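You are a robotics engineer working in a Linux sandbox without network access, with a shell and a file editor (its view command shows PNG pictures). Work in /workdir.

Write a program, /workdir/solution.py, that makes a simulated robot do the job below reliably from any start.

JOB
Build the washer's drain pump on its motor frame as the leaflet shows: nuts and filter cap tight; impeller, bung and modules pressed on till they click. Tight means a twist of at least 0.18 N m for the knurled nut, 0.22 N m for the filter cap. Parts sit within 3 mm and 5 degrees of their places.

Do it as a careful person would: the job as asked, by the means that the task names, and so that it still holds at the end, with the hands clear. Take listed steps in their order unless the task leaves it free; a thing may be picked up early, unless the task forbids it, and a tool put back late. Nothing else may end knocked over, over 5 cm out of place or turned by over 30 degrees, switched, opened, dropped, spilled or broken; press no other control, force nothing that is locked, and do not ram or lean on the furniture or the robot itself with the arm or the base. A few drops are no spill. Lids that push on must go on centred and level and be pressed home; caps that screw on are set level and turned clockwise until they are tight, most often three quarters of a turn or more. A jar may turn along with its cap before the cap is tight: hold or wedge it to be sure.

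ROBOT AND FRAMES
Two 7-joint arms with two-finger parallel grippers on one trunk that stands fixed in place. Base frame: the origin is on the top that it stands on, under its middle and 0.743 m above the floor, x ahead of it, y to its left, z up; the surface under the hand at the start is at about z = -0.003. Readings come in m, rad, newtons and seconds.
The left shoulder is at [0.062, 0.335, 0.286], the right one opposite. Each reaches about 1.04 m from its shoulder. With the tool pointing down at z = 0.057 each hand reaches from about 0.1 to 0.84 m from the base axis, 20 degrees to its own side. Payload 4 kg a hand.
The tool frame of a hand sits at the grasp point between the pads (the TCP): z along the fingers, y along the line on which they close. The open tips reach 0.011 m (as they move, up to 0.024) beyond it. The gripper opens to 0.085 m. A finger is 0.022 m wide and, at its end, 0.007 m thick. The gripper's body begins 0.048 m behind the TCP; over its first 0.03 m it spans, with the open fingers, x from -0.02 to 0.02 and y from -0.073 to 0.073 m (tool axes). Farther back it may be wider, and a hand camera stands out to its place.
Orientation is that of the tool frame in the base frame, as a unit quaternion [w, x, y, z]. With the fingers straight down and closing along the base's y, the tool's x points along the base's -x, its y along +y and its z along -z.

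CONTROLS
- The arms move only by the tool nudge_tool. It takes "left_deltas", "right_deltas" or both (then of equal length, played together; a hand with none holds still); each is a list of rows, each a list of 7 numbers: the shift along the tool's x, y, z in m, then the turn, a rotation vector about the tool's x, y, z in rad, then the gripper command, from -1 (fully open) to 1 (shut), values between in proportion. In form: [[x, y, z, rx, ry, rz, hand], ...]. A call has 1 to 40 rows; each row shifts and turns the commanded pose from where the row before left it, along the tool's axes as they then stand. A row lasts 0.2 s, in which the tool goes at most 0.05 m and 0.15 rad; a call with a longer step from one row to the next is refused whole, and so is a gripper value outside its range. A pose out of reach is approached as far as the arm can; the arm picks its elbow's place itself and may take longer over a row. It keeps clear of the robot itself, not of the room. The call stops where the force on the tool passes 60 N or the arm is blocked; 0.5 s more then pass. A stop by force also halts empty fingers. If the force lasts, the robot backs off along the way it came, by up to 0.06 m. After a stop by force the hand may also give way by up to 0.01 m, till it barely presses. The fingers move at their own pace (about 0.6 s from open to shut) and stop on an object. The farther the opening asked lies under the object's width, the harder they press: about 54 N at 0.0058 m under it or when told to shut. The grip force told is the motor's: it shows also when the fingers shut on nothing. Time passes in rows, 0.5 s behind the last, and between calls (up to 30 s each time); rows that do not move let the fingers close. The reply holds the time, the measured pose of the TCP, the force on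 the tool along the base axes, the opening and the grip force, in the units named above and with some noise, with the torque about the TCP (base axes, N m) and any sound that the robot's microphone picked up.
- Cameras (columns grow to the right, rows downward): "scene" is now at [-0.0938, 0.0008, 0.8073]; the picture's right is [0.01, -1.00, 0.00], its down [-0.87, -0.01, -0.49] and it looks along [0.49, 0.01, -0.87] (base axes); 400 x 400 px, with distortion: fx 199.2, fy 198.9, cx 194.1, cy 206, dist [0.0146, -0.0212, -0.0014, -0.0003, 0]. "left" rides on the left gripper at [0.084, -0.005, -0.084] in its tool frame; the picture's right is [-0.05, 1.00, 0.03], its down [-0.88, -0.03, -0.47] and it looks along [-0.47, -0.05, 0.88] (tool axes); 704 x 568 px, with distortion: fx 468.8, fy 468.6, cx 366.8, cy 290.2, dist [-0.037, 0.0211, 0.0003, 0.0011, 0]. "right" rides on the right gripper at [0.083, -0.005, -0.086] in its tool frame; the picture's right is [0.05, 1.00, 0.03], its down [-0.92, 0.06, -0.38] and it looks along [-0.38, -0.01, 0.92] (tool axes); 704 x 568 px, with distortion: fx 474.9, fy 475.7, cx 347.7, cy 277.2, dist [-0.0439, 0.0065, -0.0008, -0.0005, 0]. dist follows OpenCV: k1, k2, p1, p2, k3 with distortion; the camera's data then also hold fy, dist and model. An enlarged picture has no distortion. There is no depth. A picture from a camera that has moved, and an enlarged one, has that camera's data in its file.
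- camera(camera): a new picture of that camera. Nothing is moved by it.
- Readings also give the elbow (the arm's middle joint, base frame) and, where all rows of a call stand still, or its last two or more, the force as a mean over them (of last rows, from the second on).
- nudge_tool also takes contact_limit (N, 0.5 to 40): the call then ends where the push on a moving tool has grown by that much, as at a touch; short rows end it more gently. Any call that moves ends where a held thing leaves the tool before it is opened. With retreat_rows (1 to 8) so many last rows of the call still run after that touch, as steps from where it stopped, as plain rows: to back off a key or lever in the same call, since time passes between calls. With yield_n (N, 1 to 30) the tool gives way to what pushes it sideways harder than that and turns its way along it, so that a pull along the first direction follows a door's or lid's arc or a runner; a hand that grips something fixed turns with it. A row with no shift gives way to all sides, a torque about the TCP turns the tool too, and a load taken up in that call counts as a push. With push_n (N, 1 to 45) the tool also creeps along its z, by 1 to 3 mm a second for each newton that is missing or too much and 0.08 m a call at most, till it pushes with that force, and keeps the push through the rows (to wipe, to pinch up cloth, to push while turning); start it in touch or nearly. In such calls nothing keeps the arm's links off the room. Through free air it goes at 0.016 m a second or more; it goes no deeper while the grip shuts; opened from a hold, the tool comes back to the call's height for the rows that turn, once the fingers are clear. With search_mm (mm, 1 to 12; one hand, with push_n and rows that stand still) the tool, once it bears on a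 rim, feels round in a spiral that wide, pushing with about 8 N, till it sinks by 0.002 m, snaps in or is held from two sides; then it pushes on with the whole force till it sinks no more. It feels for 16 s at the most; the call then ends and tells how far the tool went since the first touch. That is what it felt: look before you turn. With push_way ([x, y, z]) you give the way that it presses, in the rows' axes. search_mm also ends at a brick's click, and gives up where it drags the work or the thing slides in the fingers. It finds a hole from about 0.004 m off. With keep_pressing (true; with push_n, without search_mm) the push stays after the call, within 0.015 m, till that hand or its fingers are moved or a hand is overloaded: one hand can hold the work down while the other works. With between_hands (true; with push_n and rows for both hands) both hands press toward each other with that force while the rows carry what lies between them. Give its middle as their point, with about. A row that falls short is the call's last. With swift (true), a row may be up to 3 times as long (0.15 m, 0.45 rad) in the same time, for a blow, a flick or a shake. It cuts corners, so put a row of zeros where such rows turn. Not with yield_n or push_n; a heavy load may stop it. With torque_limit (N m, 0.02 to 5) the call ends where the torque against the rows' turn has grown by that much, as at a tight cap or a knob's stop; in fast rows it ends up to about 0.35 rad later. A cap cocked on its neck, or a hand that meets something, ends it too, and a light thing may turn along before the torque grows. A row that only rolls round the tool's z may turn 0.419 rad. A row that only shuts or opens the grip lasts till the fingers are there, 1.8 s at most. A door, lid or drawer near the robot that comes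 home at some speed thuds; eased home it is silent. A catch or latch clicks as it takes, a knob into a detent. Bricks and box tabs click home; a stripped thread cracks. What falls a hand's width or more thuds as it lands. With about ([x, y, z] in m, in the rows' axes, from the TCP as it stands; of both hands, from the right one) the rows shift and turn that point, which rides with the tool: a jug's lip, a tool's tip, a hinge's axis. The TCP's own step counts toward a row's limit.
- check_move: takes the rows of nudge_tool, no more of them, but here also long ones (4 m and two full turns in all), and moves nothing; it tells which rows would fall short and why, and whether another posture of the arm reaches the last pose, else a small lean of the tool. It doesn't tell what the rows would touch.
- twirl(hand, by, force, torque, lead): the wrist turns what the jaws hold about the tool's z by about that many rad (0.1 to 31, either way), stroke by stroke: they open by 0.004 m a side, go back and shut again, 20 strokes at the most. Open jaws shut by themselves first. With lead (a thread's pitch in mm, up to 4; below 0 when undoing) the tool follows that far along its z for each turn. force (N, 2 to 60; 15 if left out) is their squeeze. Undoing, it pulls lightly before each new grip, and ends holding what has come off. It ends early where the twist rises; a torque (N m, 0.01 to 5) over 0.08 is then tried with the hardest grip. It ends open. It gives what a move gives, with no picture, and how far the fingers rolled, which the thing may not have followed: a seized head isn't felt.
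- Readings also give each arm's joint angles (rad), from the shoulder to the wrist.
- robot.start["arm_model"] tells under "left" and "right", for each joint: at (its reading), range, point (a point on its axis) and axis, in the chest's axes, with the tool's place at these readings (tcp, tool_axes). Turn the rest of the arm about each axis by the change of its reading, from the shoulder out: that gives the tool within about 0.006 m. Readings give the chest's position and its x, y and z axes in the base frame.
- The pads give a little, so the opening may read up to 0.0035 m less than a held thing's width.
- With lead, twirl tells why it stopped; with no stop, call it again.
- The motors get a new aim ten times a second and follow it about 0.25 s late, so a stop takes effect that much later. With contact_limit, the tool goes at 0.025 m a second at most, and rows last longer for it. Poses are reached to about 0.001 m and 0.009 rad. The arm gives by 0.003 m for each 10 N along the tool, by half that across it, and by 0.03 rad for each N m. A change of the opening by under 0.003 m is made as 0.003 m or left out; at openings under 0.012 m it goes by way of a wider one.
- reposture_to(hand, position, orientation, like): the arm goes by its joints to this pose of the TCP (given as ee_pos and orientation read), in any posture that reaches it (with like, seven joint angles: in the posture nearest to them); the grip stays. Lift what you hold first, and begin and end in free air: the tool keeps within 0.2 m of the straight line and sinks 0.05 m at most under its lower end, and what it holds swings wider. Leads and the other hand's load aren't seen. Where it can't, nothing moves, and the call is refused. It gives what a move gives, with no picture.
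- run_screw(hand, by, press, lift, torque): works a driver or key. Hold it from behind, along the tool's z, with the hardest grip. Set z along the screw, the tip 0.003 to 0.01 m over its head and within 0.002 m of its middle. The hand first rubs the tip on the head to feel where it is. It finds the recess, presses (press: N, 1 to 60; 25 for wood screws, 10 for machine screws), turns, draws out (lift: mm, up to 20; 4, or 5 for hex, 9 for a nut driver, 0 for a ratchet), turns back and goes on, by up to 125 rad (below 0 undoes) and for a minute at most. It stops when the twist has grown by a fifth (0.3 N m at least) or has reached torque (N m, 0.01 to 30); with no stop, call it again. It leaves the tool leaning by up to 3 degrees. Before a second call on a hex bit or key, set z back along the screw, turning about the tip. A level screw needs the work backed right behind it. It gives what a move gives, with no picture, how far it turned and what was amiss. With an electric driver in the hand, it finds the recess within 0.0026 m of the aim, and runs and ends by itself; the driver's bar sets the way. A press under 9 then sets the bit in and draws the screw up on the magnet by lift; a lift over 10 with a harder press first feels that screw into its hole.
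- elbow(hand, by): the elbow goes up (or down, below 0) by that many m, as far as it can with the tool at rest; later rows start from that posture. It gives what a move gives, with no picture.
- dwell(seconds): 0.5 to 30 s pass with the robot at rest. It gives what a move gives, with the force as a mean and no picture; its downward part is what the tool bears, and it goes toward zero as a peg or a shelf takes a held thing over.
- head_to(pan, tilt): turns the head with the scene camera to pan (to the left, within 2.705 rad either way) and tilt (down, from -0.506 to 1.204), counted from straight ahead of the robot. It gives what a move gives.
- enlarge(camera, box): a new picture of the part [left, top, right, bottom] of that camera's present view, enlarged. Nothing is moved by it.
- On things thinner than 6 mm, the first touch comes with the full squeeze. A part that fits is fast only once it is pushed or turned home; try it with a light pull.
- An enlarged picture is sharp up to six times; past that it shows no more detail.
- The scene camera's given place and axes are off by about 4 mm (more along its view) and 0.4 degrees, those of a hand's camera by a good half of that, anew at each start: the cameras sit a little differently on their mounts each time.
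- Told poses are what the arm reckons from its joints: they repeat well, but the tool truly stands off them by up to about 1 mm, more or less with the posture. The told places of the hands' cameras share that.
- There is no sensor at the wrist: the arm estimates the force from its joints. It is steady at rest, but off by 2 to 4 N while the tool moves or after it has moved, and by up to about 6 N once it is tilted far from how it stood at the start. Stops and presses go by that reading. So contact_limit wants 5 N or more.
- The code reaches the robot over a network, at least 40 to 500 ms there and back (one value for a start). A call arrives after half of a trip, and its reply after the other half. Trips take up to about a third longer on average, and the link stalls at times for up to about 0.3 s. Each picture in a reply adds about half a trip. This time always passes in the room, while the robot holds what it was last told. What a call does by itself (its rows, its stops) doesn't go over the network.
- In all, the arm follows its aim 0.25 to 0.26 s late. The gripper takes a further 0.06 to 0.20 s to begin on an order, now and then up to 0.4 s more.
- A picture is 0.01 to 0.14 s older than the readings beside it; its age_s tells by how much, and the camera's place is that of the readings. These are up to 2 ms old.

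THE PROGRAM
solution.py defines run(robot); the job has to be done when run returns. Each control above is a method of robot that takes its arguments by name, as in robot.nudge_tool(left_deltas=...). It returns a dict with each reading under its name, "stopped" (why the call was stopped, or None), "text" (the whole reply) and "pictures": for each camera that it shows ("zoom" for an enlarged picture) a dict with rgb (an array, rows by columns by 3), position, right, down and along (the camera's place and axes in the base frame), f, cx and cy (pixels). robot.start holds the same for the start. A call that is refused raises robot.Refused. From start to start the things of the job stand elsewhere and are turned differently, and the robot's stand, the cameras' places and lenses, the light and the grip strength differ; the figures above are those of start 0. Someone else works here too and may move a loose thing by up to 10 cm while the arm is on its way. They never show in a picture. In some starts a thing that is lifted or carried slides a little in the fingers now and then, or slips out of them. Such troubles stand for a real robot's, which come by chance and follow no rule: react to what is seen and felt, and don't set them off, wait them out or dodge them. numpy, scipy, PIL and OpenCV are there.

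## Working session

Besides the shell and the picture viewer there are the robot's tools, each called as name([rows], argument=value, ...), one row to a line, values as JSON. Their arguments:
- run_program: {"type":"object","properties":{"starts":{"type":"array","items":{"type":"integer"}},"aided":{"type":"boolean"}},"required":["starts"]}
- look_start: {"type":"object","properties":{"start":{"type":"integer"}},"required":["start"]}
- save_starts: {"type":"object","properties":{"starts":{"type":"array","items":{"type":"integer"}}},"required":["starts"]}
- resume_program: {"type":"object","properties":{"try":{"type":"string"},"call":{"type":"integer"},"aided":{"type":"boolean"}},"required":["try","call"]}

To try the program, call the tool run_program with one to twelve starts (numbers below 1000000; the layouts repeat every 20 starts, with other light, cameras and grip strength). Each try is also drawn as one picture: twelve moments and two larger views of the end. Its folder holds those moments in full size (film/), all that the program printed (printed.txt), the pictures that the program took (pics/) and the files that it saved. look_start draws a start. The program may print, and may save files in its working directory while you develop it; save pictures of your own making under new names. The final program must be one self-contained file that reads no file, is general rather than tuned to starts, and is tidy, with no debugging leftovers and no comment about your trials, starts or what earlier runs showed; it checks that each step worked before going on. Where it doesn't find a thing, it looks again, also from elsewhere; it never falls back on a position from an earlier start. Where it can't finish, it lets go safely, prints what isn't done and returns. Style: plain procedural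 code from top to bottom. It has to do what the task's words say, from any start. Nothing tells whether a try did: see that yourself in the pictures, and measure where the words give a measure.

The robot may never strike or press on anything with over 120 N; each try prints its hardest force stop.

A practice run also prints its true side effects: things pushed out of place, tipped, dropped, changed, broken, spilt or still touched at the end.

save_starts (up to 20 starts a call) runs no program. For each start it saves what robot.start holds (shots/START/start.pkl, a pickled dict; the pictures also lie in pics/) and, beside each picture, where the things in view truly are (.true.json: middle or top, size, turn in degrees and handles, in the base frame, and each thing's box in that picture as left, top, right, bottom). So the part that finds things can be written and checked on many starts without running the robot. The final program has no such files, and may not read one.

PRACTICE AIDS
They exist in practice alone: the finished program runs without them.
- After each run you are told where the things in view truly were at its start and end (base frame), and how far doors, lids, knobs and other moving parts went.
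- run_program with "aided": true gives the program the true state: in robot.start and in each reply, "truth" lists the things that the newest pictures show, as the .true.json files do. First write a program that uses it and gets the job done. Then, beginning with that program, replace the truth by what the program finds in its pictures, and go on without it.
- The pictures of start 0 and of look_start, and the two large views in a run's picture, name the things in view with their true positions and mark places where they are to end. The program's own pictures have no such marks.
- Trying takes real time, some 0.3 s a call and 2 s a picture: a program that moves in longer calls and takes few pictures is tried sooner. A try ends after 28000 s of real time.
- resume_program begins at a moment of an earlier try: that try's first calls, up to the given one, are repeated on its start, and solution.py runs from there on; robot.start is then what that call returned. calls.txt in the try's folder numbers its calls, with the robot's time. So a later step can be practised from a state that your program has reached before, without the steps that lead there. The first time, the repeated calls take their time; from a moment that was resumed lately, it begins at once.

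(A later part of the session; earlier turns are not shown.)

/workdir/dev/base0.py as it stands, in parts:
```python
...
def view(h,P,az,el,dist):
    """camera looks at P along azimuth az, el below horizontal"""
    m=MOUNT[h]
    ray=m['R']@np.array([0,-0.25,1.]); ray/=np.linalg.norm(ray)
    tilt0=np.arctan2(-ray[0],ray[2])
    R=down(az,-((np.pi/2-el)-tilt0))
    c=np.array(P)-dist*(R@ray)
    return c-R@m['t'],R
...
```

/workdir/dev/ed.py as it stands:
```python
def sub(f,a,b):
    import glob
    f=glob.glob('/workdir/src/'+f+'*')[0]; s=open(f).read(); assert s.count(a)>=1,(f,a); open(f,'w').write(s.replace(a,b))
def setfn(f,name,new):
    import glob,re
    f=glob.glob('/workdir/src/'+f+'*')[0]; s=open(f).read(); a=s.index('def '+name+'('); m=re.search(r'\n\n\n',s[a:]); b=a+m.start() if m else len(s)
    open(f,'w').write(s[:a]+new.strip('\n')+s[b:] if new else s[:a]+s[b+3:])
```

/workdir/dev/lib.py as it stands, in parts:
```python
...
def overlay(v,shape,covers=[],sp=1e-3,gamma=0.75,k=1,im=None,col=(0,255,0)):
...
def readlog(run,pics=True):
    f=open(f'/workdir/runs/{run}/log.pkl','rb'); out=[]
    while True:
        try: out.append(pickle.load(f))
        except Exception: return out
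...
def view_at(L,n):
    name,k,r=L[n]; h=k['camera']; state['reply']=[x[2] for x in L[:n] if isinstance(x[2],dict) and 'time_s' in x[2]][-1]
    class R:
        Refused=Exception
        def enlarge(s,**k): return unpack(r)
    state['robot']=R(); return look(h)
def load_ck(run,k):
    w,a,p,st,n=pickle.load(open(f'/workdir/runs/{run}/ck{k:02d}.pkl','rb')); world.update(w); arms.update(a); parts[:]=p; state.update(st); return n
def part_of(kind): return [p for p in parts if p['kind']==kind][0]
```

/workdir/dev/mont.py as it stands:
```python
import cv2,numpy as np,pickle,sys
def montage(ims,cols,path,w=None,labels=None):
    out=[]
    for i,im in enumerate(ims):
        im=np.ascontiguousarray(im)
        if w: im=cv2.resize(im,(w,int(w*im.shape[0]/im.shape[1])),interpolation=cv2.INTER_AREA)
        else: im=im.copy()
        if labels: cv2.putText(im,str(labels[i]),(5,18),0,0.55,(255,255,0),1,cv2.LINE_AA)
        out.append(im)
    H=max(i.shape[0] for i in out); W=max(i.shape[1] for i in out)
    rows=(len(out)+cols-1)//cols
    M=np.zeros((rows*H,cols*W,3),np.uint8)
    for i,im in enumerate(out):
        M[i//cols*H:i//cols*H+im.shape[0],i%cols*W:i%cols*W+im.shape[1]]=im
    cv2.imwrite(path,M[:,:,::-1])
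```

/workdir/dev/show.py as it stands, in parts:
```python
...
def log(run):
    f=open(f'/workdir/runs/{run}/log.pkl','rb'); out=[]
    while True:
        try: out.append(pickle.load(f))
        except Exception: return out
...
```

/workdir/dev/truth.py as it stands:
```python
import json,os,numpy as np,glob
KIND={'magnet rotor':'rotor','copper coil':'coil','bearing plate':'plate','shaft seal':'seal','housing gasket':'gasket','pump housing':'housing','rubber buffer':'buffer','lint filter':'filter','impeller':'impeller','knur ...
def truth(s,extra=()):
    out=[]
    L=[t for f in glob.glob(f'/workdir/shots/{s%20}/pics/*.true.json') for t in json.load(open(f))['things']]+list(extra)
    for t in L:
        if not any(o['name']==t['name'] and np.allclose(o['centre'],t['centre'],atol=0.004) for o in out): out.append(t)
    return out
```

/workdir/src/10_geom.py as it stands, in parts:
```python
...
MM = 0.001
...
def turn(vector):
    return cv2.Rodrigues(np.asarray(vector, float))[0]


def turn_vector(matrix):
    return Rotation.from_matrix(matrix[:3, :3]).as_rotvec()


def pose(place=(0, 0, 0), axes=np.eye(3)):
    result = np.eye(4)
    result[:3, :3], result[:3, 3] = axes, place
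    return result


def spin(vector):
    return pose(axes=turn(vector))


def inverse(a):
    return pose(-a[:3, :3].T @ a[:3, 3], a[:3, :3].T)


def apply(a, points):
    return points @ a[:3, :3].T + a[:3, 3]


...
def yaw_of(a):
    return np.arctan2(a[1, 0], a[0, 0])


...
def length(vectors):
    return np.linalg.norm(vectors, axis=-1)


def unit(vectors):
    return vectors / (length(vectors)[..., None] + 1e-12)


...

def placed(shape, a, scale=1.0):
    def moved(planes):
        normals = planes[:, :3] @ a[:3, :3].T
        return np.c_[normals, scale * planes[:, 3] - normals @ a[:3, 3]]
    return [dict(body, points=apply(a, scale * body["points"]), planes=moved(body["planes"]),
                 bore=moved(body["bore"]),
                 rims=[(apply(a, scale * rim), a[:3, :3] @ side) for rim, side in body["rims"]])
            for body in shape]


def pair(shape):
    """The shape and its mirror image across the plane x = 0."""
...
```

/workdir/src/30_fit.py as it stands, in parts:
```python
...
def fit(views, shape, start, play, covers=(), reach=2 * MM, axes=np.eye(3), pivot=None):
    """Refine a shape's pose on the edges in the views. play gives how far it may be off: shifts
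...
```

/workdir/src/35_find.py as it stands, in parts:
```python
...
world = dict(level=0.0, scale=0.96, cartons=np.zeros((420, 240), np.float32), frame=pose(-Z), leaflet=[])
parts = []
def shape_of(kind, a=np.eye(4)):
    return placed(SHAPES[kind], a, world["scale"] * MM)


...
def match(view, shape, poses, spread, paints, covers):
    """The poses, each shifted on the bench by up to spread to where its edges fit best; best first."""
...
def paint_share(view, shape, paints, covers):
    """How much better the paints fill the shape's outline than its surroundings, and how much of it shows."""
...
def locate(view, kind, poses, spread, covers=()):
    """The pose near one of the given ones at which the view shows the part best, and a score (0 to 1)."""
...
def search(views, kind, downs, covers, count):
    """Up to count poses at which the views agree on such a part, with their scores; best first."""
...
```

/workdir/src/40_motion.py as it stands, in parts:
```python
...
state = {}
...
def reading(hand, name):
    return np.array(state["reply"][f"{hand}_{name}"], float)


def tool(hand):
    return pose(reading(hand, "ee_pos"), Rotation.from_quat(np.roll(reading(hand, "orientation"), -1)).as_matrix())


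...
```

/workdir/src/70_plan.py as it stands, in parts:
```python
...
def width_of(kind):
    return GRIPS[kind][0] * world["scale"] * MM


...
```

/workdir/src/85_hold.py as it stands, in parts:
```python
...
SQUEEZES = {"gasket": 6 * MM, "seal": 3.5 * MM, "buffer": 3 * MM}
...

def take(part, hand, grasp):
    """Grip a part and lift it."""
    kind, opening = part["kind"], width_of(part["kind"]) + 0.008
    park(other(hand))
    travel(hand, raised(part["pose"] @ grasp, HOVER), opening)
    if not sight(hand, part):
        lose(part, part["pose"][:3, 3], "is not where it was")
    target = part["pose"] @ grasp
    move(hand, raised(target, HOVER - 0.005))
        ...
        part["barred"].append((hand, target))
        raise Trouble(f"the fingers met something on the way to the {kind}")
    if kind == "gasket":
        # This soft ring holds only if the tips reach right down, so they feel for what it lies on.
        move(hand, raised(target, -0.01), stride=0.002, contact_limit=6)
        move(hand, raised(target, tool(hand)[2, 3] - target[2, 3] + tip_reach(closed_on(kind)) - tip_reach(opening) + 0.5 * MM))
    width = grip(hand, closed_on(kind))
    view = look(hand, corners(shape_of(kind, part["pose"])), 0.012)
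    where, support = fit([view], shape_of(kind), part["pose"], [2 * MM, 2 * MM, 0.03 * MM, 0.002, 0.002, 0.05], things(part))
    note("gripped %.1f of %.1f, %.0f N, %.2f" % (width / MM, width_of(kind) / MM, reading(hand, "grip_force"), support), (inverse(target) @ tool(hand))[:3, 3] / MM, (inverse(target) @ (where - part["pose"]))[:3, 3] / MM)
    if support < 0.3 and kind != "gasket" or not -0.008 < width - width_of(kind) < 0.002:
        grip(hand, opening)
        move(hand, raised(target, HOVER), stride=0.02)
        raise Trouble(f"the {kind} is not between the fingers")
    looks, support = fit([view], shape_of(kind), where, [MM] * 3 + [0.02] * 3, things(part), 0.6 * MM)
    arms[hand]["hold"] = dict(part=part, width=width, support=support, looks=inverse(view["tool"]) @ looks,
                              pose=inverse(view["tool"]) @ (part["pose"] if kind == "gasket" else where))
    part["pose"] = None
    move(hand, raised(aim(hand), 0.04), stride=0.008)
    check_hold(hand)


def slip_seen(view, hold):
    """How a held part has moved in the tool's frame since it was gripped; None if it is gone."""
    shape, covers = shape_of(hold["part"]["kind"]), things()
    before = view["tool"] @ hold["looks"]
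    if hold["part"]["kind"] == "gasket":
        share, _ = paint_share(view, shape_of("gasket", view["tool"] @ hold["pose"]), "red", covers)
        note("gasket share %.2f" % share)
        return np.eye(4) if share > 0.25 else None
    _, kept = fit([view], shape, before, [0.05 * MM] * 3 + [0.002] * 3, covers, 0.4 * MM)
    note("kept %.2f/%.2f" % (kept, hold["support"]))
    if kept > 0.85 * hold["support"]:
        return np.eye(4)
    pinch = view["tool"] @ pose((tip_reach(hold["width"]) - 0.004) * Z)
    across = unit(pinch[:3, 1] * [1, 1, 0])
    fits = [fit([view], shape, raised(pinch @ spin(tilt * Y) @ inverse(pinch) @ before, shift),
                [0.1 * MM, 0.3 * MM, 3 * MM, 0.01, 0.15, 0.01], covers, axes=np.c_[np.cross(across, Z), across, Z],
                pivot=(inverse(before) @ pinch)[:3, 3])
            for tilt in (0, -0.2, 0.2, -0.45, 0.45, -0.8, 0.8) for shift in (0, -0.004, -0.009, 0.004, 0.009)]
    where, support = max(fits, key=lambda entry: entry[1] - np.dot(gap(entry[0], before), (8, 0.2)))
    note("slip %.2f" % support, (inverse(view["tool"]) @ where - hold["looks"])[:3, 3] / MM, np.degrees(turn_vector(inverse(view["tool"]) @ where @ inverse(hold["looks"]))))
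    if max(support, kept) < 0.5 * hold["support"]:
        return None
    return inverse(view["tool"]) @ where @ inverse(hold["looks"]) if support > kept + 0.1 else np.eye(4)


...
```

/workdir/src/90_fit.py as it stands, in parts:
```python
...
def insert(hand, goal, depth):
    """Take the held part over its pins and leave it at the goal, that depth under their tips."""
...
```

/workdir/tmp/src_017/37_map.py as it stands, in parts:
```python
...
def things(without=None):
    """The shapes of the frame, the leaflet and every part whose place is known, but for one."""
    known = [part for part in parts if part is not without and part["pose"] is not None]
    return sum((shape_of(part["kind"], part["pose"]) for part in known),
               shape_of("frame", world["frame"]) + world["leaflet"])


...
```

View /workdir/tmp/a.png

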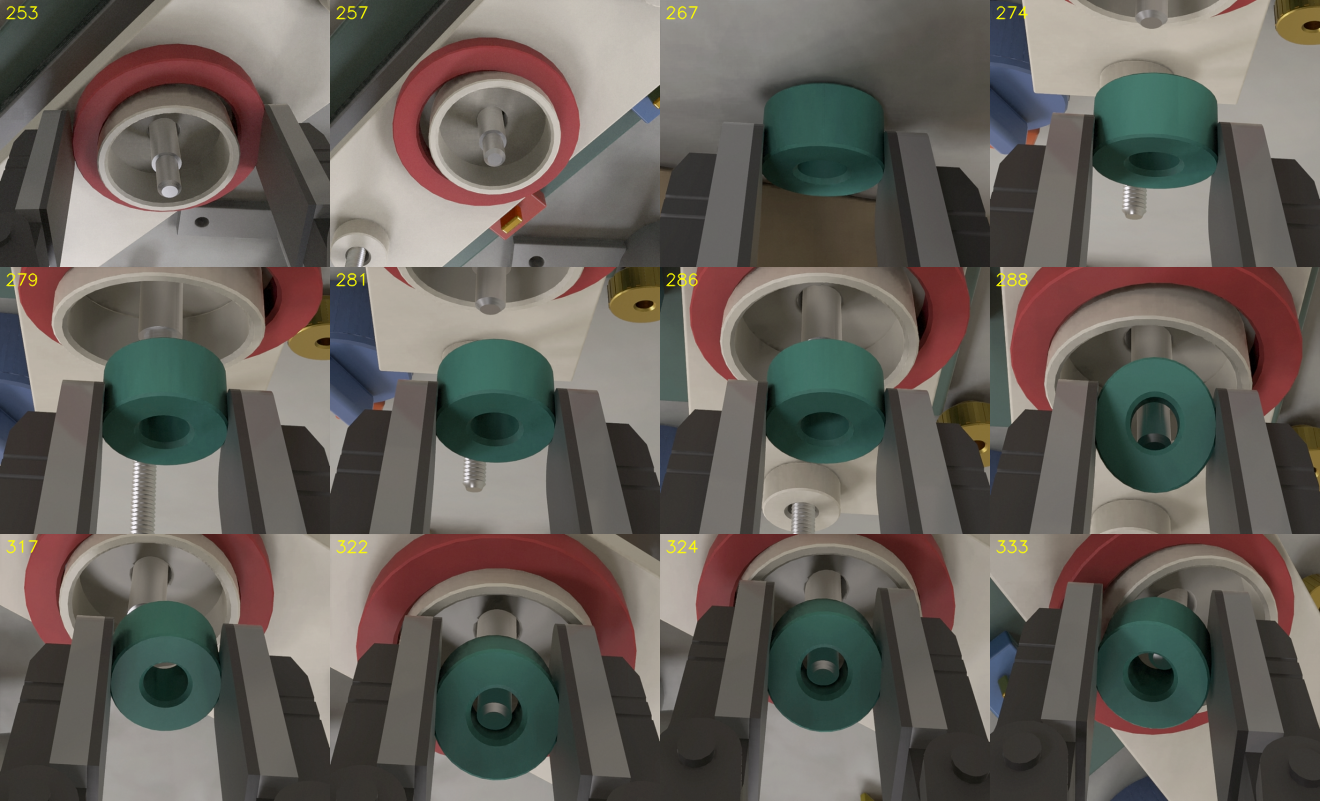

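```bash
cd /workdir && cat dev/lib.py dev/show.py dev/n.sh; ls runs/021_start0; python - <<'E'
exec(open('dev/lib.py').read())
L=readlog('runs/021_start0/log.pkl') if False else None
E
```

```text
import sys,pickle,json,os,re,glob,time
sys.path.insert(0,'/workdir/dev')
from mont import montage
from truth import truth,KIND
for _f in sorted(glob.glob('/workdir/src/*.py')): exec(compile(open(_f).read(),_f,'exec'))
np.set_printoptions(precision=3,suppress=True,linewidth=200)
cv2.setNumThreads(1)
def overlay(v,shape,covers=[],sp=1e-3,gamma=0.75,k=1,im=None,col=(0,255,0)):
    if im is None:
        im=(((v['rgb']/255.)**gamma)*255).astype(np.uint8)
        im=cv2.resize(im,None,fx=k,fy=k,interpolation=cv2.INTER_CUBIC)
    if not shape: return im
    pts,n,o=edges_of(v,shape,list(covers),sp)
    for p,oo in zip(project(v,pts),o):
        p=(p+0.5)*k-0.5
        cv2.circle(im,(int(p[0]*16),int(p[1]*16)),10,col if oo else (255,0,255),-1,cv2.LINE_AA,4)
    return im
SCALE=[0.992,0.937,0.981,0.93,0.943,0.962,0.943,0.93,0.968,0.93,0.981,0.975,0.987,0.956,0.956,0.981,0.968,0.93,0.924,0.943]
def note(*a): print(*a)
def readlog(run,pics=True):
    f=open(f'/workdir/runs/{run}/log.pkl','rb'); out=[]
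    while True:
        try: out.append(pickle.load(f))
        except Exception: return out
def unpack(r): return dict(r,pictures={k:dict(p,rgb=cv2.imdecode(p['rgb'],1)) for k,p in r.get('pictures',{}).items()})
class Replay:
    class Refused(Exception): pass
    def __init__(s,run,at=0): s.log=readlog(run); s.start=unpack(s.log[0][2]); s.i=at
    def __getattr__(s,n):
        def f(**k):
            s.i+=1
            if s.i>=len(s.log) or s.log[s.i][0]!=n: raise SystemExit(f'replay diverged at {s.i}: {n}')
            r=s.log[s.i][2]
            if isinstance(r,str): raise s.Refused(r)
            return unpack(r)
        return f
def view_at(L,n):
    name,k,r=L[n]; h=k['camera']; state['reply']=[x[2] for x in L[:n] if isinstance(x[2],dict) and 'time_s' in x[2]][-1]
    class R:
        Refused=Exception
        def enlarge(s,**k): return unpack(r)
    state['robot']=R(); return look(h)
def load_ck(run,k):
    w,a,p,st,n=pickle.load(open(f'/workdir/runs/{run}/ck{k:02d}.pkl','rb')); world.update(w); arms.update(a); parts[:]=p; state.update(st); return n
def part_of(kind): return [p for p in parts if p['kind']==kind][0]
import sys; sys.path.insert(0,'/workdir/dev')
from mont import montage
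import cv2,glob,numpy as np,pickle,functools,re
@functools.cache
def log(run):
    f=open(f'/workdir/runs/{run}/log.pkl','rb'); out=[]
    while True:
        try: out.append(pickle.load(f))
        except Exception: return out
run=sys.argv[1]; w=int(sys.argv[2]); ns=sys.argv[3:]
ims=[]
for n in ns:
    r=run
    if ':' in n: r,n=n.split(':'); r=run.split('_')[0]+'_start'+r if '_' not in r else r
    m=re.search(r"^_RESUME='(.*)'",open(f'/workdir/runs/{r}/solution.py').read(),re.M)
    off=pickle.load(open(m[1],'rb'))[-1] if m else 0
    p=list(log(r)[int(n)-off][2]['pictures'].values())[0]
    ims.append(np.uint8((cv2.imdecode(p['rgb'],1)/255.)**0.75*255))
montage(ims,min(len(ims),1600//w),'/workdir/tmp/a.png',w,ns)
#!/bin/bash
# n.sh run from to
awk -v a=$2 -v b=$3 '{n=substr($1,2)+0; if(n>=a&&n<=b)print}' /workdir/runs/$1/notes.txt | grep -v CHECKP | sed 's/  */ /g; s/\[ /[/g; s/ \]/]/g; s/ [0-9]*s\]/]/' | cut -c1-${4:-130}
calls.txt
ck04.pkl
ck05.pkl
film
film.png
log.pkl
notes.txt
pics
printed.txt
solution.py
```

```bash
cd /workdir && cat > dev/t13.py <<'E'
exec(open('dev/lib.py').read())
run_='021_start0'; load_ck(run_,5); off=227
L=readlog(run_)
ims=[]
seal=part_of('seal'); seat=world['frame']@pose(world['scale']*MM*np.array([0,0,64]))
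for n in (274,279,286,288,317,322,324):
    v=view_at(L,n-off)
    cov=things(seal)
    im=overlay(v,shape_of('rotor',part_of('rotor')['pose'])+shape_of('plate',part_of('plate')['pose']),[],1.5e-3)
    vv=dict(v,fingers=[])
    im=overlay(vv,v['fingers'][:1]+v['fingers'][4:5],[],1.5e-3,im=im,col=(255,255,0))
    t=tool('right'); print(n,(inverse(world['frame'])@t)[:3,3]/MM,reading('right','wrist_force'),reading('right','grip_width'), (inverse(world['frame'])@t)[:3,2])
    ims.append(im)
montage(ims,4,'tmp/a.png',400,[str(i) for i in (274,279,286,288,317,322,324)])
for n in range(316,325):
    name,k,r=L[n-off]
    if name=='nudge_tool':
        state['reply']=r
        print(n,{a:b for a,b in k.items() if 'deltas' not in a},len(k['right_deltas']),np.sum(k['right_deltas'],0)[:6]*1000,(inverse(world['frame'])@tool('right'))[:3,3]/MM,r['right_wrist_force'],r['right_wrist_torque'],r['stopped'])
E
python dev/t13.py
```

```text
274 [-10.92    0.608 134.053] [1.4 0.4 1.9] 0.0205 [ 0.504 -0.003 -0.864]
279 [-13.729   0.053 115.953] [0.2 1.8 7.6] 0.0205 [ 0.502 -0.002 -0.865]
286 [ -7.238  -0.552 118.653] [0.5 0.  6.7] 0.0205 [ 0.262  0.006 -0.965]
288 [ -8.529   0.069 109.153] [0.5 1.9 8.7] 0.0201 [ 0.259  0.009 -0.966]
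317 [  0.08    0.529 134.353] [ 1.5 -1.   3.8] 0.0205 [ 0.002  0.009 -1.   ]
322 [ -3.811   1.093 115.853] [-1.1  0.  20.1] 0.0211 [-0.004  0.009 -1.   ]
324 [ -3.439  -0.614 122.053] [ 0.9 -1.7 -2.9] 0.0211 [-0.003 -0.003 -1.   ]
316 {} 2 [ 0.    -0.035  6.993  0.182 -0.134 -0.535] [  0.08    0.529 134.353] [1.5, -1.0, 3.8] [0.08, 0.37, 0.04] None
319 {} 2 [ 0.188 -1.174  8.367  1.494  0.868  2.683] [ -0.702   1.642 132.853] [0.0, -4.4, 14.7] [0.07, 0.3, 0.02] None
320 {} 2 [-0.999 -1.119 13.405  1.453 -3.869 -0.001] [ -3.428   0.086 117.753] [1.0, -1.2, 11.2] [0.12, 0.41, -0.09] None
321 {'contact_limit': 12} 6 [-0.498  1.016  8.159 -0.237 -2.201 -0.003] [ -3.811   1.093 115.853] [-1.1, 0.0, 20.1] [-0.08, 0.29, 0.02] None
323 {} 4 [  2.092  -1.861 -19.99    2.414   4.944  -4.377] [ -3.439  -0.614 122.053] [0.9, -1.7, -2.9] [0.15, 0.22, -0.03] None
```

View /workdir/tmp/a.png

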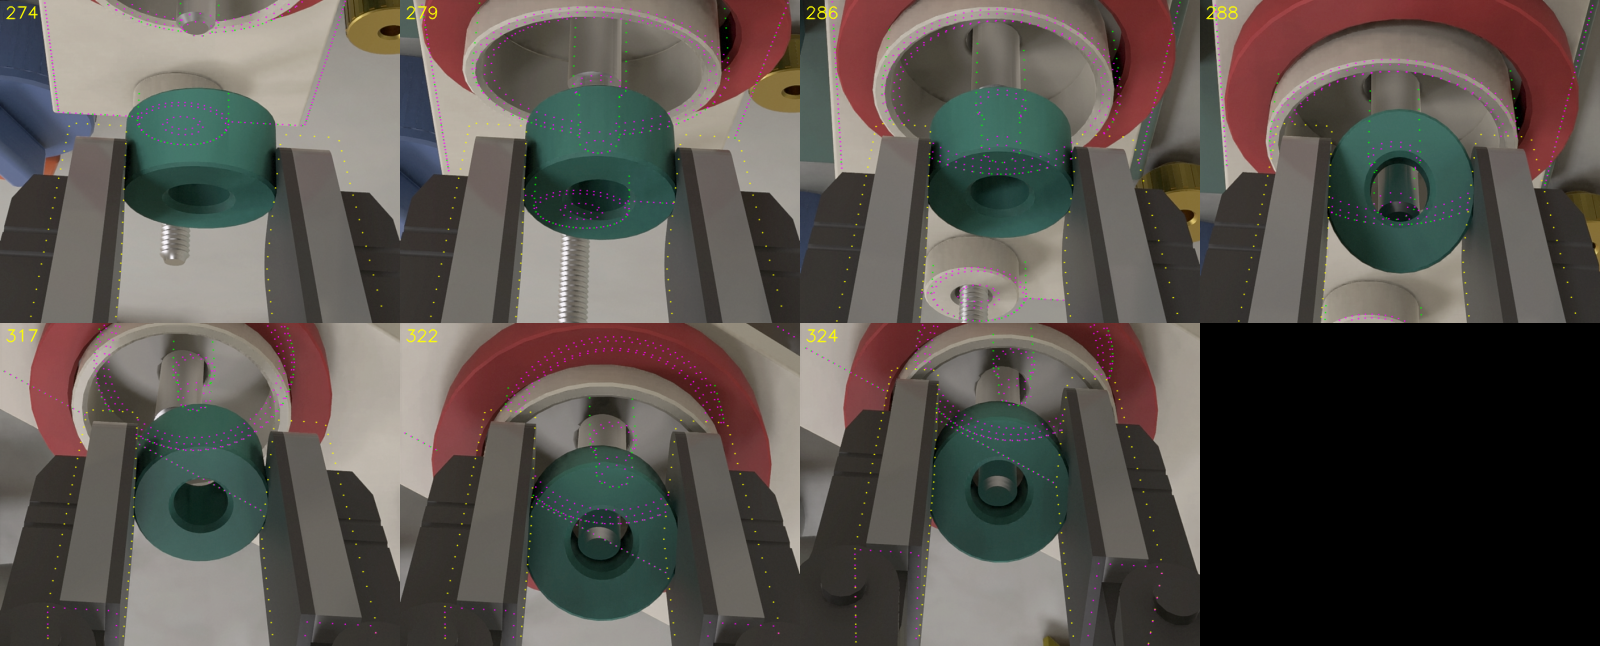

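```bash
cd /workdir && cat > dev/t14.py <<'E'
exec(open('dev/lib.py').read())
run_='021_start0'; load_ck(run_,5); off=227
L=readlog(run_)
seal=part_of('seal')
def stretched(shape,a):
    out=[]
    inv=np.linalg.inv(a)
    def pl(p):
        q=p@inv; return q/length(q[:,:3])[:,None]
    return [dict(b,points=apply(a,b['points']),planes=pl(b['planes']),bore=pl(b['bore']),rims=[(apply(a,r),unit(a[:3,:3]@s)) for r,s in b['rims']]) for b in shape]
ims=[];names=[]
for ns,ng,later in ((263,267,(269,274,279,286)),(306,310,(312,317))):
    v=view_at(L,ns-off)
    if ns==306:
        g=view_at(L,ng-off); seal['pose']=pose([*g['tool'][:2,3],world['level']])
    where,score=locate(v,'seal',[seal['pose']],0.008,things(seal)); seal['pose']=where
    g=view_at(L,ng-off)
    where=pose(where[:3,3],turn((yaw_of(g['tool']@spin(np.pi/2*Z))-np.pi/2)*Z))
    held=inverse(g['tool'])@where; held[1,3]=0
    print('held',held[:3,3]/MM)
    for n in (ng,)+later:
        v=view_at(L,n-off); res=[]
        for sy in (1,0.97,0.94,0.91):
            for sx in (1,1.03,1.06,1.09):
                sh=stretched(shape_of('seal'),np.diag([sx,sy,1,1]))
                w,s=fit([v],sh,v['tool']@held,[1*MM,0.5*MM,1*MM,0.01,0.1,0.01],[],2*MM,axes=v['tool'][:3,:3])
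                res.append((s,sx,sy,w,sh))
        res.sort(key=lambda r:-r[0])
        for s,sx,sy,w,sh in res[:3]: print(n,'%.2f'%s,sx,sy,(inverse(v['tool']@held)@w)[:3,3]/MM,np.degrees(turn_vector(inverse(v['tool']@held)@w)))
        ims.append(overlay(v,placed(stretched(shape_of('seal'),np.diag([1.05,0.95,1,1])),v['tool']@held),sp=0.7e-3)); names.append(str(n))
montage(ims,4,'tmp/a.png',400,names)
E
python dev/t14.py
```

```text
held [ 8.681  0.    31.454]
267 0.98 1.09 0.94 [0.84  0.019 1.006] [0.335 1.389 0.045]
267 0.98 1.06 0.94 [ 0.48  -0.031  1.174] [0.396 0.825 0.035]
267 0.98 1.03 0.94 [-0.25  -0.145  1.498] [0.39 0.36 0.02]
269 0.99 1.09 0.94 [ 0.706 -0.016  1.057] [0.268 1.511 0.052]
269 0.99 1.06 0.97 [ 1.143 -0.081  0.877] [0.29  0.818 0.032]
269 0.99 1.09 0.97 [ 1.511 -0.051  0.708] [0.35  1.379 0.053]
274 0.99 1 0.94 [-0.575 -0.196  1.637] [ 0.289 -0.107  0.019]
274 0.99 1.09 0.94 [ 0.54  -0.068  1.117] [0.261 1.7   0.039]
274 0.99 1.09 0.97 [ 1.521 -0.064  0.695] [0.336 1.496 0.047]
279 0.99 1.09 0.97 [ 3.314 -0.074  0.813] [ 0.238 -6.409  0.136]
279 0.99 1 0.94 [ 0.593 -0.248  2.073] [ 0.106 -8.565  0.027]
279 0.99 1.06 0.97 [ 2.756 -0.095  1.08 ] [ 0.186 -7.15   0.082]
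286 0.99 1.09 0.97 [ 3.808 -0.09   0.896] [ 0.142 -8.981  0.137]
286 0.99 1.06 0.97 [ 3.262 -0.116  1.169] [ 0.103 -9.845  0.056]
286 0.99 1.03 0.94 [ 1.221 -0.217  2.058] [  0.125 -10.235   0.027]
held [-1.027  0.    29.459]
310 0.97 1.06 0.97 [ 1.719 -0.04  -2.635] [-0.093  1.76   0.086]
310 0.96 1.03 0.97 [ 0.846 -0.161 -1.396] [-0.156  0.738  0.013]
310 0.95 1.03 0.91 [-0.635 -0.18   0.33 ] [0.037 1.357 0.023]
312 0.99 1.09 0.94 [ 0.789 -0.047 -1.812] [0.163 6.252 0.17 ]
312 0.99 1 0.91 [-0.907 -0.17   0.935] [ 0.12  -0.417 -0.001]
312 0.99 1.06 0.91 [-0.755 -0.173  0.175] [0.038 5.43  0.082]
317 0.98 1.03 0.97 [ 1.069 -0.147 -1.521] [-0.352  0.346 -0.027]
317 0.98 1.06 0.97 [ 1.779 -0.052 -2.581] [-0.367  1.535 -0.002]
317 0.98 1.09 0.97 [ 1.103 -0.104 -2.087] [0.043 6.277 0.005]
```

View /workdir/tmp/a.png

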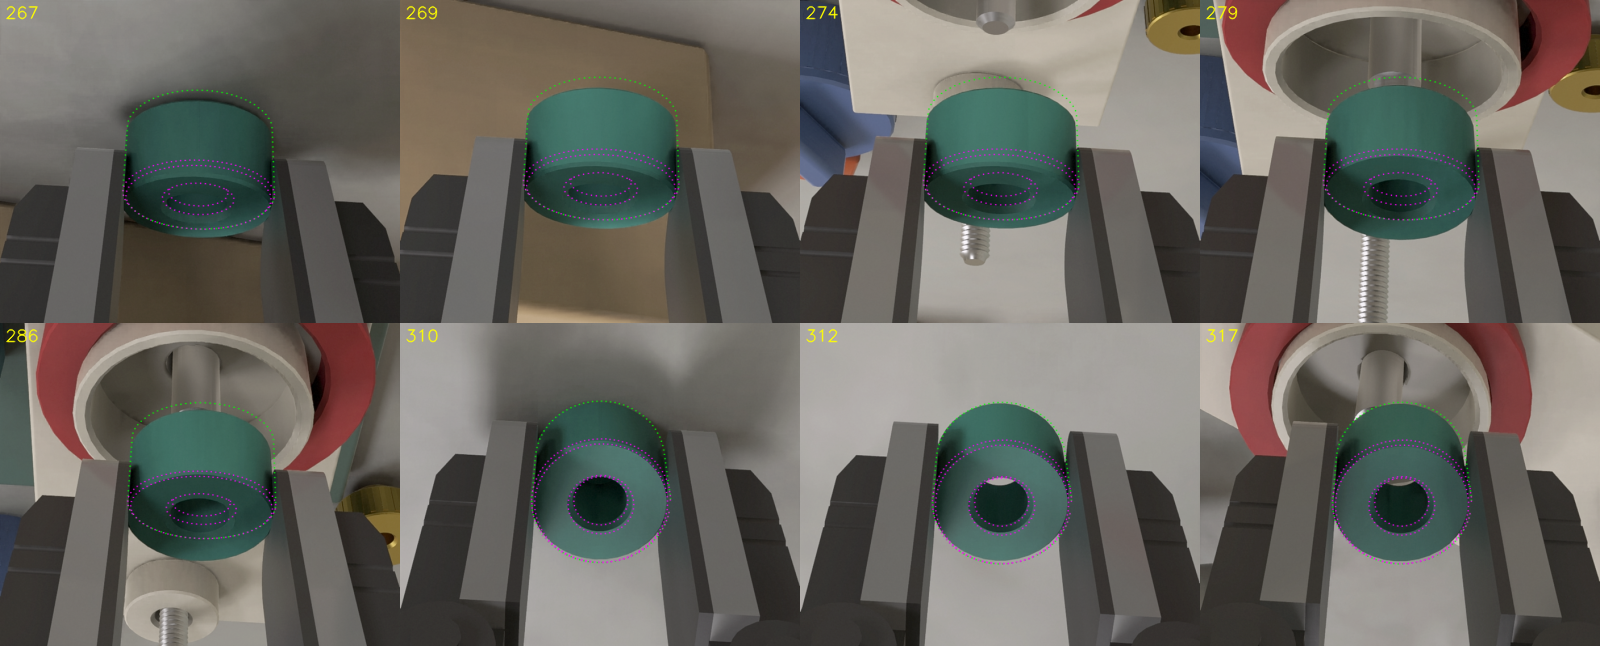

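```bash
cd /workdir && ls runs | tr '\n' ' '; cat > dev/t15.py <<'E'
exec(open('dev/lib.py').read())
import collections
res=collections.defaultdict(list)
for run_ in sorted(glob.glob('runs/017_*')):
    run_=run_[5:]
    L=readlog(run_); ck=None
    for ln in open(f'runs/{run_}/notes.txt'):
        m=re.match(r'\[(\d+) \d+s\] (.*)',ln)
        if not m: continue
        n=int(m[1]); t=m[2]
        if t.startswith('CHECKPOINT'):
            ck=int(t.split()[1]); load_ck(run_,ck); first=True
        if t.startswith('== plan'): lean=re.search(r'lean (-?\d+)',t)[1]
        if t.startswith('gripped') and first:
            first=False; p=parts[ck]; kind=p['kind']
            if p['pose'] is None: continue
            v=view_at(L,n)
            w,s=locate(v,kind,[p['pose']],0.006,things(p))
            w,s=fit([v],shape_of(kind),w,[2*MM,2*MM,0.03*MM,0.002,0.002,0.05],things(p))
            w2,s2=fit([v],shape_of(kind),w,[5*MM,5*MM,5*MM,0.002,0.002,0.05],things(p),1*MM)
            w3,s3=fit([v],shape_of(kind),w,[2*MM,2*MM,0.3*MM,0.002,0.002,0.05],things(p),1*MM)
            res[kind].append('%s:%.1f/%.1f'%(lean,(w2-w)[2,3]/MM,(w3-w)[2,3]/MM))
for k,v in res.items(): print(k,' '.join(v))
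E
python dev/t15.py
```

```text
002_start0 004_start0 005_start0 006_start20 007_start0 008_start1 008_start10 008_start11 008_start14 008_start15 008_start16 008_start2 008_start3 008_start4 008_start8 009_start20 011_start20 011_start21 011_start22 011_start23 011_start24 011_start25 011_start26 011_start27 011_start28 011_start29 012_start0 013_start0 014_start0 015_start0 016_start0 017_start0 017_start1 017_start2 017_start3 017_start4 017_start5 018_start0 019_start0 020_start0 021_start0 rotor -0:0.9/0.2 -0:-0.0/-0.0 -0:0.6/0.3 -0:0.4/0.2 0:0.2/0.1 -10:0.2/0.2
coil -0:0.0/0.0 -20:0.2/0.2 0:1.6/1.3 -0:-0.3/-0.3 0:-0.8/-0.6 0:-0.8/-0.7 0:-0.1/-0.1 0:0.1/0.1 0:0.5/0.5 -30:0.6/0.3
plate -0:0.0/0.0 -4:-0.0/-0.0 -5:0.0/0.0 10:0.0/0.0 -6:0.0/0.0
gasket -0:2.4/0.7 10:3.1/0.4 -30:-0.4/-0.3 -20:0.9/0.5 0:0.9/0.3
seal -30:0.2/0.1 0:0.7/0.1 0:-0.8/0.0 0:-0.2/0.0
impeller -0:0.9/-0.1 0:0.8/0.2 -0:-0.1/-0.1 -0:1.6/0.4
housing 0:0.1/0.1 0:1.3/0.9 -0:0.0/0.0 -0:0.6/0.6
buffer 0:-0.0/0.0 10:0.8/0.1 0:-0.1/0.0 -0:1.2/0.1 -20:-1.0/-0.1 10:0.1/0.0 10:0.1/0.0 -0:-0.1/-0.0
nut 0:-0.3/-0.1 -0:-0.1/-0.0 -0:-0.0/-0.0 0:1.2/0.6 -20:-1.2/-0.2 -0:-0.5/-0.1 20:0.9/0.3 -0:0.1/0.1
filter -10:-0.6/-0.3 0:0.8/0.7 0:-0.5/-0.4 0:0.2/0.2
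cap 0:0.3/0.2 -0:-0.0/-0.0 0:0.1/0.1 -0:0.2/0.2
capacitor -10:0.1/0.1 20:0.1/0.1 -40:0.7/0.2 0:0.3/0.1
cut-out -40:0.2/0.2 -0:-0.6/-0.1
```

```bash
cd /workdir && grep -h -A0 'gripped' runs/017_*/notes.txt | awk '{print $4,$6,$7,$9}' | sort -n | awk '$1<22' | tr '\n' ';'; cat > tmp/ed1.py <<'E'
import sys; sys.path.insert(0,'/workdir/dev')
from ed import *
setfn('10','placed','''
def placed(shape, a, scale=1.0):
    a = a * [scale, scale, scale, 1]
    back = np.linalg.inv(a)

    def moved(planes):
        return planes @ back / length(planes @ back[:, :3])[:, None]
    return [dict(points=apply(a, body["points"]), planes=moved(body["planes"]), bore=moved(body["bore"]),
                 rims=[(apply(a, rim), a[:3, :3] @ side / scale) for rim, side in body["rims"]])
            for body in shape]
''')
sub('85','''    where, support = fit([view], shape_of(kind), part["pose"], [2 * MM, 2 * MM, 0.03 * MM, 0.002, 0.002, 0.05], things(part))
''','''    shape, ray = pinched(kind, grasp, width), part["pose"][:3, 3] - view["eye"][:3, 3]
    # The flatter the view, the less the bench's height tells about the part's distance.
    lift = 0.05 * MM * (ray[:2] @ ray[:2]) / ray[2] ** 2
    where, support = fit([view], shape, part["pose"], [2 * MM, 2 * MM, lift, 0.002, 0.002, 0.05], things(part))
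''')
sub('85','''    looks, support = fit([view], shape_of(kind), where,''','''    looks, support = fit([view], shape, where,''')
sub('85','''dict(part=part, width=width, support=support, looks''','''dict(part=part, shape=shape, width=width, support=support, looks''')
sub('85','''    shape, covers = shape_of(hold["part"]["kind"]), things()
''','''    shape, covers = hold["shape"], things()
''')
sub('85','''paint_share(view, shape_of("gasket", view["tool"] @ hold["pose"]), "red", covers)''','''paint_share(view, placed(shape, view["tool"] @ hold["pose"]), "red", covers)''')
sub('85','''def take(part, hand, grasp):''','''def pinched(kind, grasp, width):
    """A part's shape between the jaws, which squeeze rubber rings oval."""
    strain = np.clip(1 - (width + 0.2 * MM) / width_of(kind), 0, 0.1) * (kind in SQUEEZES)
    across, along = grasp[:3, 1], np.cross(grasp[:3, 1], Z)
    return placed(shape_of(kind), pose(axes=np.eye(3) + strain * (np.outer(along, along) - np.outer(across, across))))


def take(part, hand, grasp):''')
E
python tmp/ed1.py; cat > dev/t14.py <<'E'
exec(open('dev/lib.py').read())
jobs=[]
for run_ in sorted(glob.glob('runs/017_*'))+['runs/021_start0']:
    run_=run_[5:]; off=227 if '021' in run_ else 0
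    L=readlog(run_); ck=None
    for ln in open(f'runs/{run_}/notes.txt'):
        m=re.match(r'\[(\d+) \d+s\] (.*)',ln)
        if not m: continue
        n=int(m[1])-off; t=m[2]
        if t.startswith('CHECKPOINT'):
            ck=int(t.split()[1]); load_ck(run_,ck); first=True
        if t.startswith('== plan'): lean=re.search(r'lean (-?\d+)',t)[1]
        if t.startswith('sight'): ns=n
        if t.startswith('gripped') and first:
            first=False; p=parts[ck]; kind=p['kind']
            if p['pose'] is None or kind not in SQUEEZES: continue
            v=view_at(L,ns); p['pose'],s=locate(v,kind,[p['pose']],0.008,things(p))
            v=view_at(L,n); width=float(reading(v['hand'],'grip_width'))
            shape,ray=pinched(kind,inverse(p['pose'])@v['tool'],width),p['pose'][:3,3]-v['eye'][:3,3]
            lift=0.05*MM*(ray[:2]@ray[:2])/ray[2]**2
            A=turn(yaw_of(v['tool']@spin(np.pi/2*Z))*Z)
            out=[]
            for sh,l in ((shape_of(kind),0.03*MM),(shape,lift),(shape,3*lift)):
                w,s=fit([v],sh,p['pose'],[2*MM,2*MM,l,0.002,0.002,0.05],things(p)); out.append('%.2f %s'%(s,np.round((w-p['pose'])[:3,3]@A/MM,1)))
            print(run_,kind,lean,'%.3f'%(width/width_of(kind)),*out)
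E
python dev/t14.py
```

```text
   ;   ;   ;   ;   ;   ;   ;   ;   ;   ;   ;   ;   ;   ;   ;   ;   ;   ;   ;   ;   ;   ;   ;   ;   ;   ;   ;   ;   ;   ;   ;   ;   ;   ;   ;   ;   ;   ;   ;   ;   ;   ;   ;   ;   ;   ;   ;   ;   ;   ;   ;   ;   ;   ;   ;   ;   ;   ;   ;   ;   ;   ;   ;   ;   ;   ;   ;   ;   ;   ;   ;   ;   ;   ;   ;   ;   ;   ;   ;   ;   ;   ;   ;   ;   ;   ;   ;   ;   ;   ;   ;   ;   ;15.5 17.0, 5 0.84;16.0 16.9, 6 0.84;16.0 16.9, 6 0.94;16.0 17.3, 5 0.88;16.0 17.3, 6 0.82;16.1 17.0, 5 0.81;16.1 17.8, 20 0.76;16.7 17.8, 11 0.78;19.2 20.7, 12 0.87;19.2 20.8, 12 0.81;19.6 21.2, 12 0.74;20.4 20.7, 44 0.92;20.5 21.8, 15 0.85;20.8 20.8, 51 0.92;20.8 20.8, 51 0.92;20.8 20.8, 51 0.97;20.8 20.8, 51 0.97;20.8 20.8, 51 0.97;20.8 20.8, 53 0.97;20.9 20.7, 43 0.85;20.9 20.7, 43 0.96;20.9 20.7, 44 0.75;20.9 20.7, 44 0.94;20.9 20.7, 44 0.95;20.9 21.4, 43 0.92;21.1 21.6, 41 0.91;21.3 21.2, 40 0.91;21.3 21.2, 40 0.93;21.3 21.2, 40 0.98;21.3 21.2, 41 0.90;21.3 21.2, 41 0.97;21.3 21.2, 41 0.98;21.7 21.7, 49 0.86;21.7 21.8, 48 0.96;21.7 21.8, 48 0.97;21.7 21.8, 49 0.95;21.7 21.8, 49 0.95;017_start0 gasket -0 0.924 0.59 [0.1 0.6 0. ] 0.35 [ 0.1 -0.2 -0. ] 0.35 [ 0.1 -0.2 -0. ]
017_start0 seal -30 0.942 0.81 [-0.3 -0.3  0. ] 0.98 [-0.1 -0.5 -0.1] 0.98 [-0.1 -0.7 -0.2]
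017_start0 buffer 0 0.938 0.82 [ 0.2 -0.7  0. ] 0.87 [ 0.3 -0.5 -0. ] 0.88 [ 0.3 -0.5 -0. ]
017_start0 buffer 10 0.904 0.77 [ 0.2 -0.5  0. ] 0.68 [ 0.4 -0.1 -0. ] 0.67 [ 0.4 -0.1 -0. ]
017_start1 gasket 10 0.919 0.63 [-0.2 -0.3  0. ] 0.32 [-0.2  0.1 -0. ] 0.34 [-0.2  0.2  0. ]
017_start1 seal 0 0.928 0.80 [ 1.4 -0.3  0. ] 0.88 [ 1.3 -0.1  0. ] 0.88 [ 1.3 -0.1  0. ]
017_start1 buffer 0 0.945 0.94 [ 0.6 -0.5  0. ] 0.95 [ 0.5 -0.4 -0. ] 0.95 [ 0.5 -0.4 -0. ]
017_start1 buffer -0 0.945 0.81 [ 1. -0.  0.] 0.95 [ 1.  0. -0.] 0.95 [ 1.  0. -0.]
017_start2 gasket -30 0.918 0.82 [0.1 0.5 0. ] 0.48 [-0.1 -0.6 -0.4] 0.46 [-0.1 -1.5 -0.8]
017_start4 gasket -20 0.921 0.77 [0.4 0.9 0. ] 0.44 [-0.1 -0.4  0. ] 0.44 [-0.2 -0.5 -0.1]
017_start4 seal 0 0.924 0.81 [ 0.3 -0.1  0. ] 0.79 [ 0.1  0.3 -0. ] 0.79 [ 0.1  0.3 -0. ]
017_start4 buffer -20 0.912 0.83 [ 1.1  0.9 -0. ] 0.81 [ 0.7  0.9 -0. ] 0.90 [ 0.7  0.8 -0.1]
017_start4 buffer 10 0.947 0.83 [-0.1 -0.4  0. ] 0.94 [-0.1 -0.4 -0. ] 0.94 [-0.1 -0.4 -0. ]
017_start5 gasket 0 0.919 0.41 [0.5 0.2 0. ] 0.34 [ 0.3 -0.5 -0. ] 0.34 [ 0.3 -0.5  0. ]
017_start5 seal 0 0.925 0.77 [-0.5  0.   0. ] 0.73 [-0.3  0.4 -0. ] 0.73 [-0.3  0.4 -0. ]
017_start5 buffer 10 0.922 0.89 [-0.2 -0.   0. ] 0.67 [-0.2  0.  -0. ] 0.66 [-0.2  0.  -0. ]
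017_start5 buffer -0 0.922 0.84 [-0.5  0.1  0. ] 0.82 [-0.4  0.3  0. ] 0.82 [-0.4  0.3  0. ]
021_start0 gasket -0 0.901 0.35 [-0.   0.4 -0. ] 0.32 [ 0.2 -0.9 -0. ] 0.32 [ 0.2 -0.9 -0. ]
021_start0 seal -30 0.942 0.61 [ 0.3 -3.5  0. ] 0.90 [ 0.4 -2.6  0.3] 0.98 [ 0.2 -1.3  0.8]
```

```bash
cd /workdir && python - <<'E'
s=open('dev/t14.py').read()
a=s.index("            for sh,l in"); 
s=s[:a]+'''            g=inverse(p['pose'])@v['tool']; across,along=g[:3,1],np.cross(g[:3,1],Z); st=1-width/width_of(kind)
            for ka,kb in ((0,0),(0.5,0.25),(0.5,0.5),(0.75,0.25),(0.75,0.5),(1,0.25),(1,0.5)):
                sh=placed(shape_of(kind),pose(axes=np.eye(3)+st*(kb*np.outer(along,along)-ka*np.outer(across,across))))
                w,s=fit([v],sh,p['pose'],[2*MM,2*MM,3*lift,0.002,0.002,0.05],things(p)); out.append('%.2f %4.1f |'%(s,((w-p['pose'])[:3,3]@A/MM)[1]))
            print(run_[-6:],kind[:4],'%3s'%lean,'%.3f'%(width/width_of(kind)),*out)
'''
open('dev/t14.py','w').write(s)
E
python dev/t14.py | sort -k2,2
```

```text
start0 buff   0 0.938 0.82 -0.7 | 0.92 -0.7 | 0.93 -0.6 | 0.94 -0.6 | 0.94 -0.6 | 0.93 -0.6 | 0.92 -0.6 |
start0 buff  10 0.904 0.77 -0.5 | 0.86 -0.5 | 0.66 -0.2 | 0.92 -0.5 | 0.70 -0.2 | 0.94 -0.5 | 0.80 -0.6 |
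start1 buff   0 0.945 0.94 -0.5 | 0.95 -0.5 | 0.95 -0.5 | 0.95 -0.5 | 0.95 -0.5 | 0.95 -0.4 | 0.95 -0.5 |
start1 buff  -0 0.945 0.81 -0.0 | 0.95  0.0 | 0.96  0.1 | 0.95 -0.0 | 0.95  0.1 | 0.91  0.0 | 0.92  0.1 |
start4 buff  10 0.947 0.83 -0.4 | 0.88 -0.4 | 0.89 -0.5 | 0.92 -0.4 | 0.94 -0.5 | 0.94 -0.4 | 0.93 -0.5 |
start4 buff -20 0.912 0.84  0.6 | 0.92  0.7 | 0.91  0.5 | 0.92  0.9 | 0.92  0.6 | 0.91  0.9 | 0.92  0.8 |
start5 buff  -0 0.922 0.84  0.1 | 0.94  0.1 | 0.93  0.2 | 0.94  0.1 | 0.92  0.2 | 0.85  0.1 | 0.90  0.2 |
start5 buff  10 0.922 0.89 -0.0 | 0.92 -0.0 | 0.92 -0.0 | 0.92 -0.0 | 0.92 -0.0 | 0.86 -0.0 | 0.88 -0.1 |
start0 gask  -0 0.901 0.35  0.4 | 0.96  0.2 | 0.92 -0.3 | 0.45 -0.9 | 0.61 -0.4 | 0.34  0.4 | 0.50 -0.3 |
start0 gask  -0 0.924 0.48  0.5 | 0.40  0.4 | 0.74  0.0 | 0.36  0.5 | 0.55  0.0 | 0.34  0.5 | 0.49  0.1 |
start1 gask  10 0.919 0.63 -0.3 | 0.52  0.1 | 0.65  0.4 | 0.48  0.0 | 0.53  0.3 | 0.45  0.9 | 0.51  0.4 |
start2 gask -30 0.918 0.83  0.7 | 0.89  1.5 | 0.79  0.7 | 0.71  2.6 | 0.64  0.9 | 0.60  2.8 | 0.55  1.2 |
start4 gask -20 0.921 0.79  1.6 | 0.91  1.6 | 0.81  0.2 | 0.71  1.5 | 0.69  0.3 | 0.59  1.4 | 0.59  0.3 |
start5 gask   0 0.919 0.43  0.2 | 0.91  0.5 | 0.85  0.2 | 0.57  0.4 | 0.59  0.3 | 0.51  0.5 | 0.52  0.3 |
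start0 seal -30 0.942 0.81 -0.0 | 0.98 -0.5 | 0.98 -1.1 | 0.97  0.3 | 0.98 -0.2 | 0.98  0.8 | 0.98  0.3 |
start0 seal -30 0.942 0.90 -0.8 | 0.98 -0.7 | 0.98 -1.2 | 0.98 -0.3 | 0.98 -0.8 | 0.98  0.1 | 0.98 -0.6 |
start1 seal   0 0.928 0.80 -0.3 | 0.93 -0.2 | 0.94 -0.2 | 0.98 -0.2 | 0.98 -0.2 | 0.87 -0.2 | 0.91 -0.2 |
start4 seal   0 0.924 0.81 -0.1 | 0.86 -0.1 | 0.70 -0.3 | 0.95 -0.1 | 0.80  0.1 | 0.96 -0.0 | 0.89  0.1 |
start5 seal   0 0.925 0.77  0.1 | 0.91  0.0 | 0.61 -0.2 | 0.92  0.1 | 0.85 -0.0 | 0.96  0.1 | 0.95  0.1 |
```

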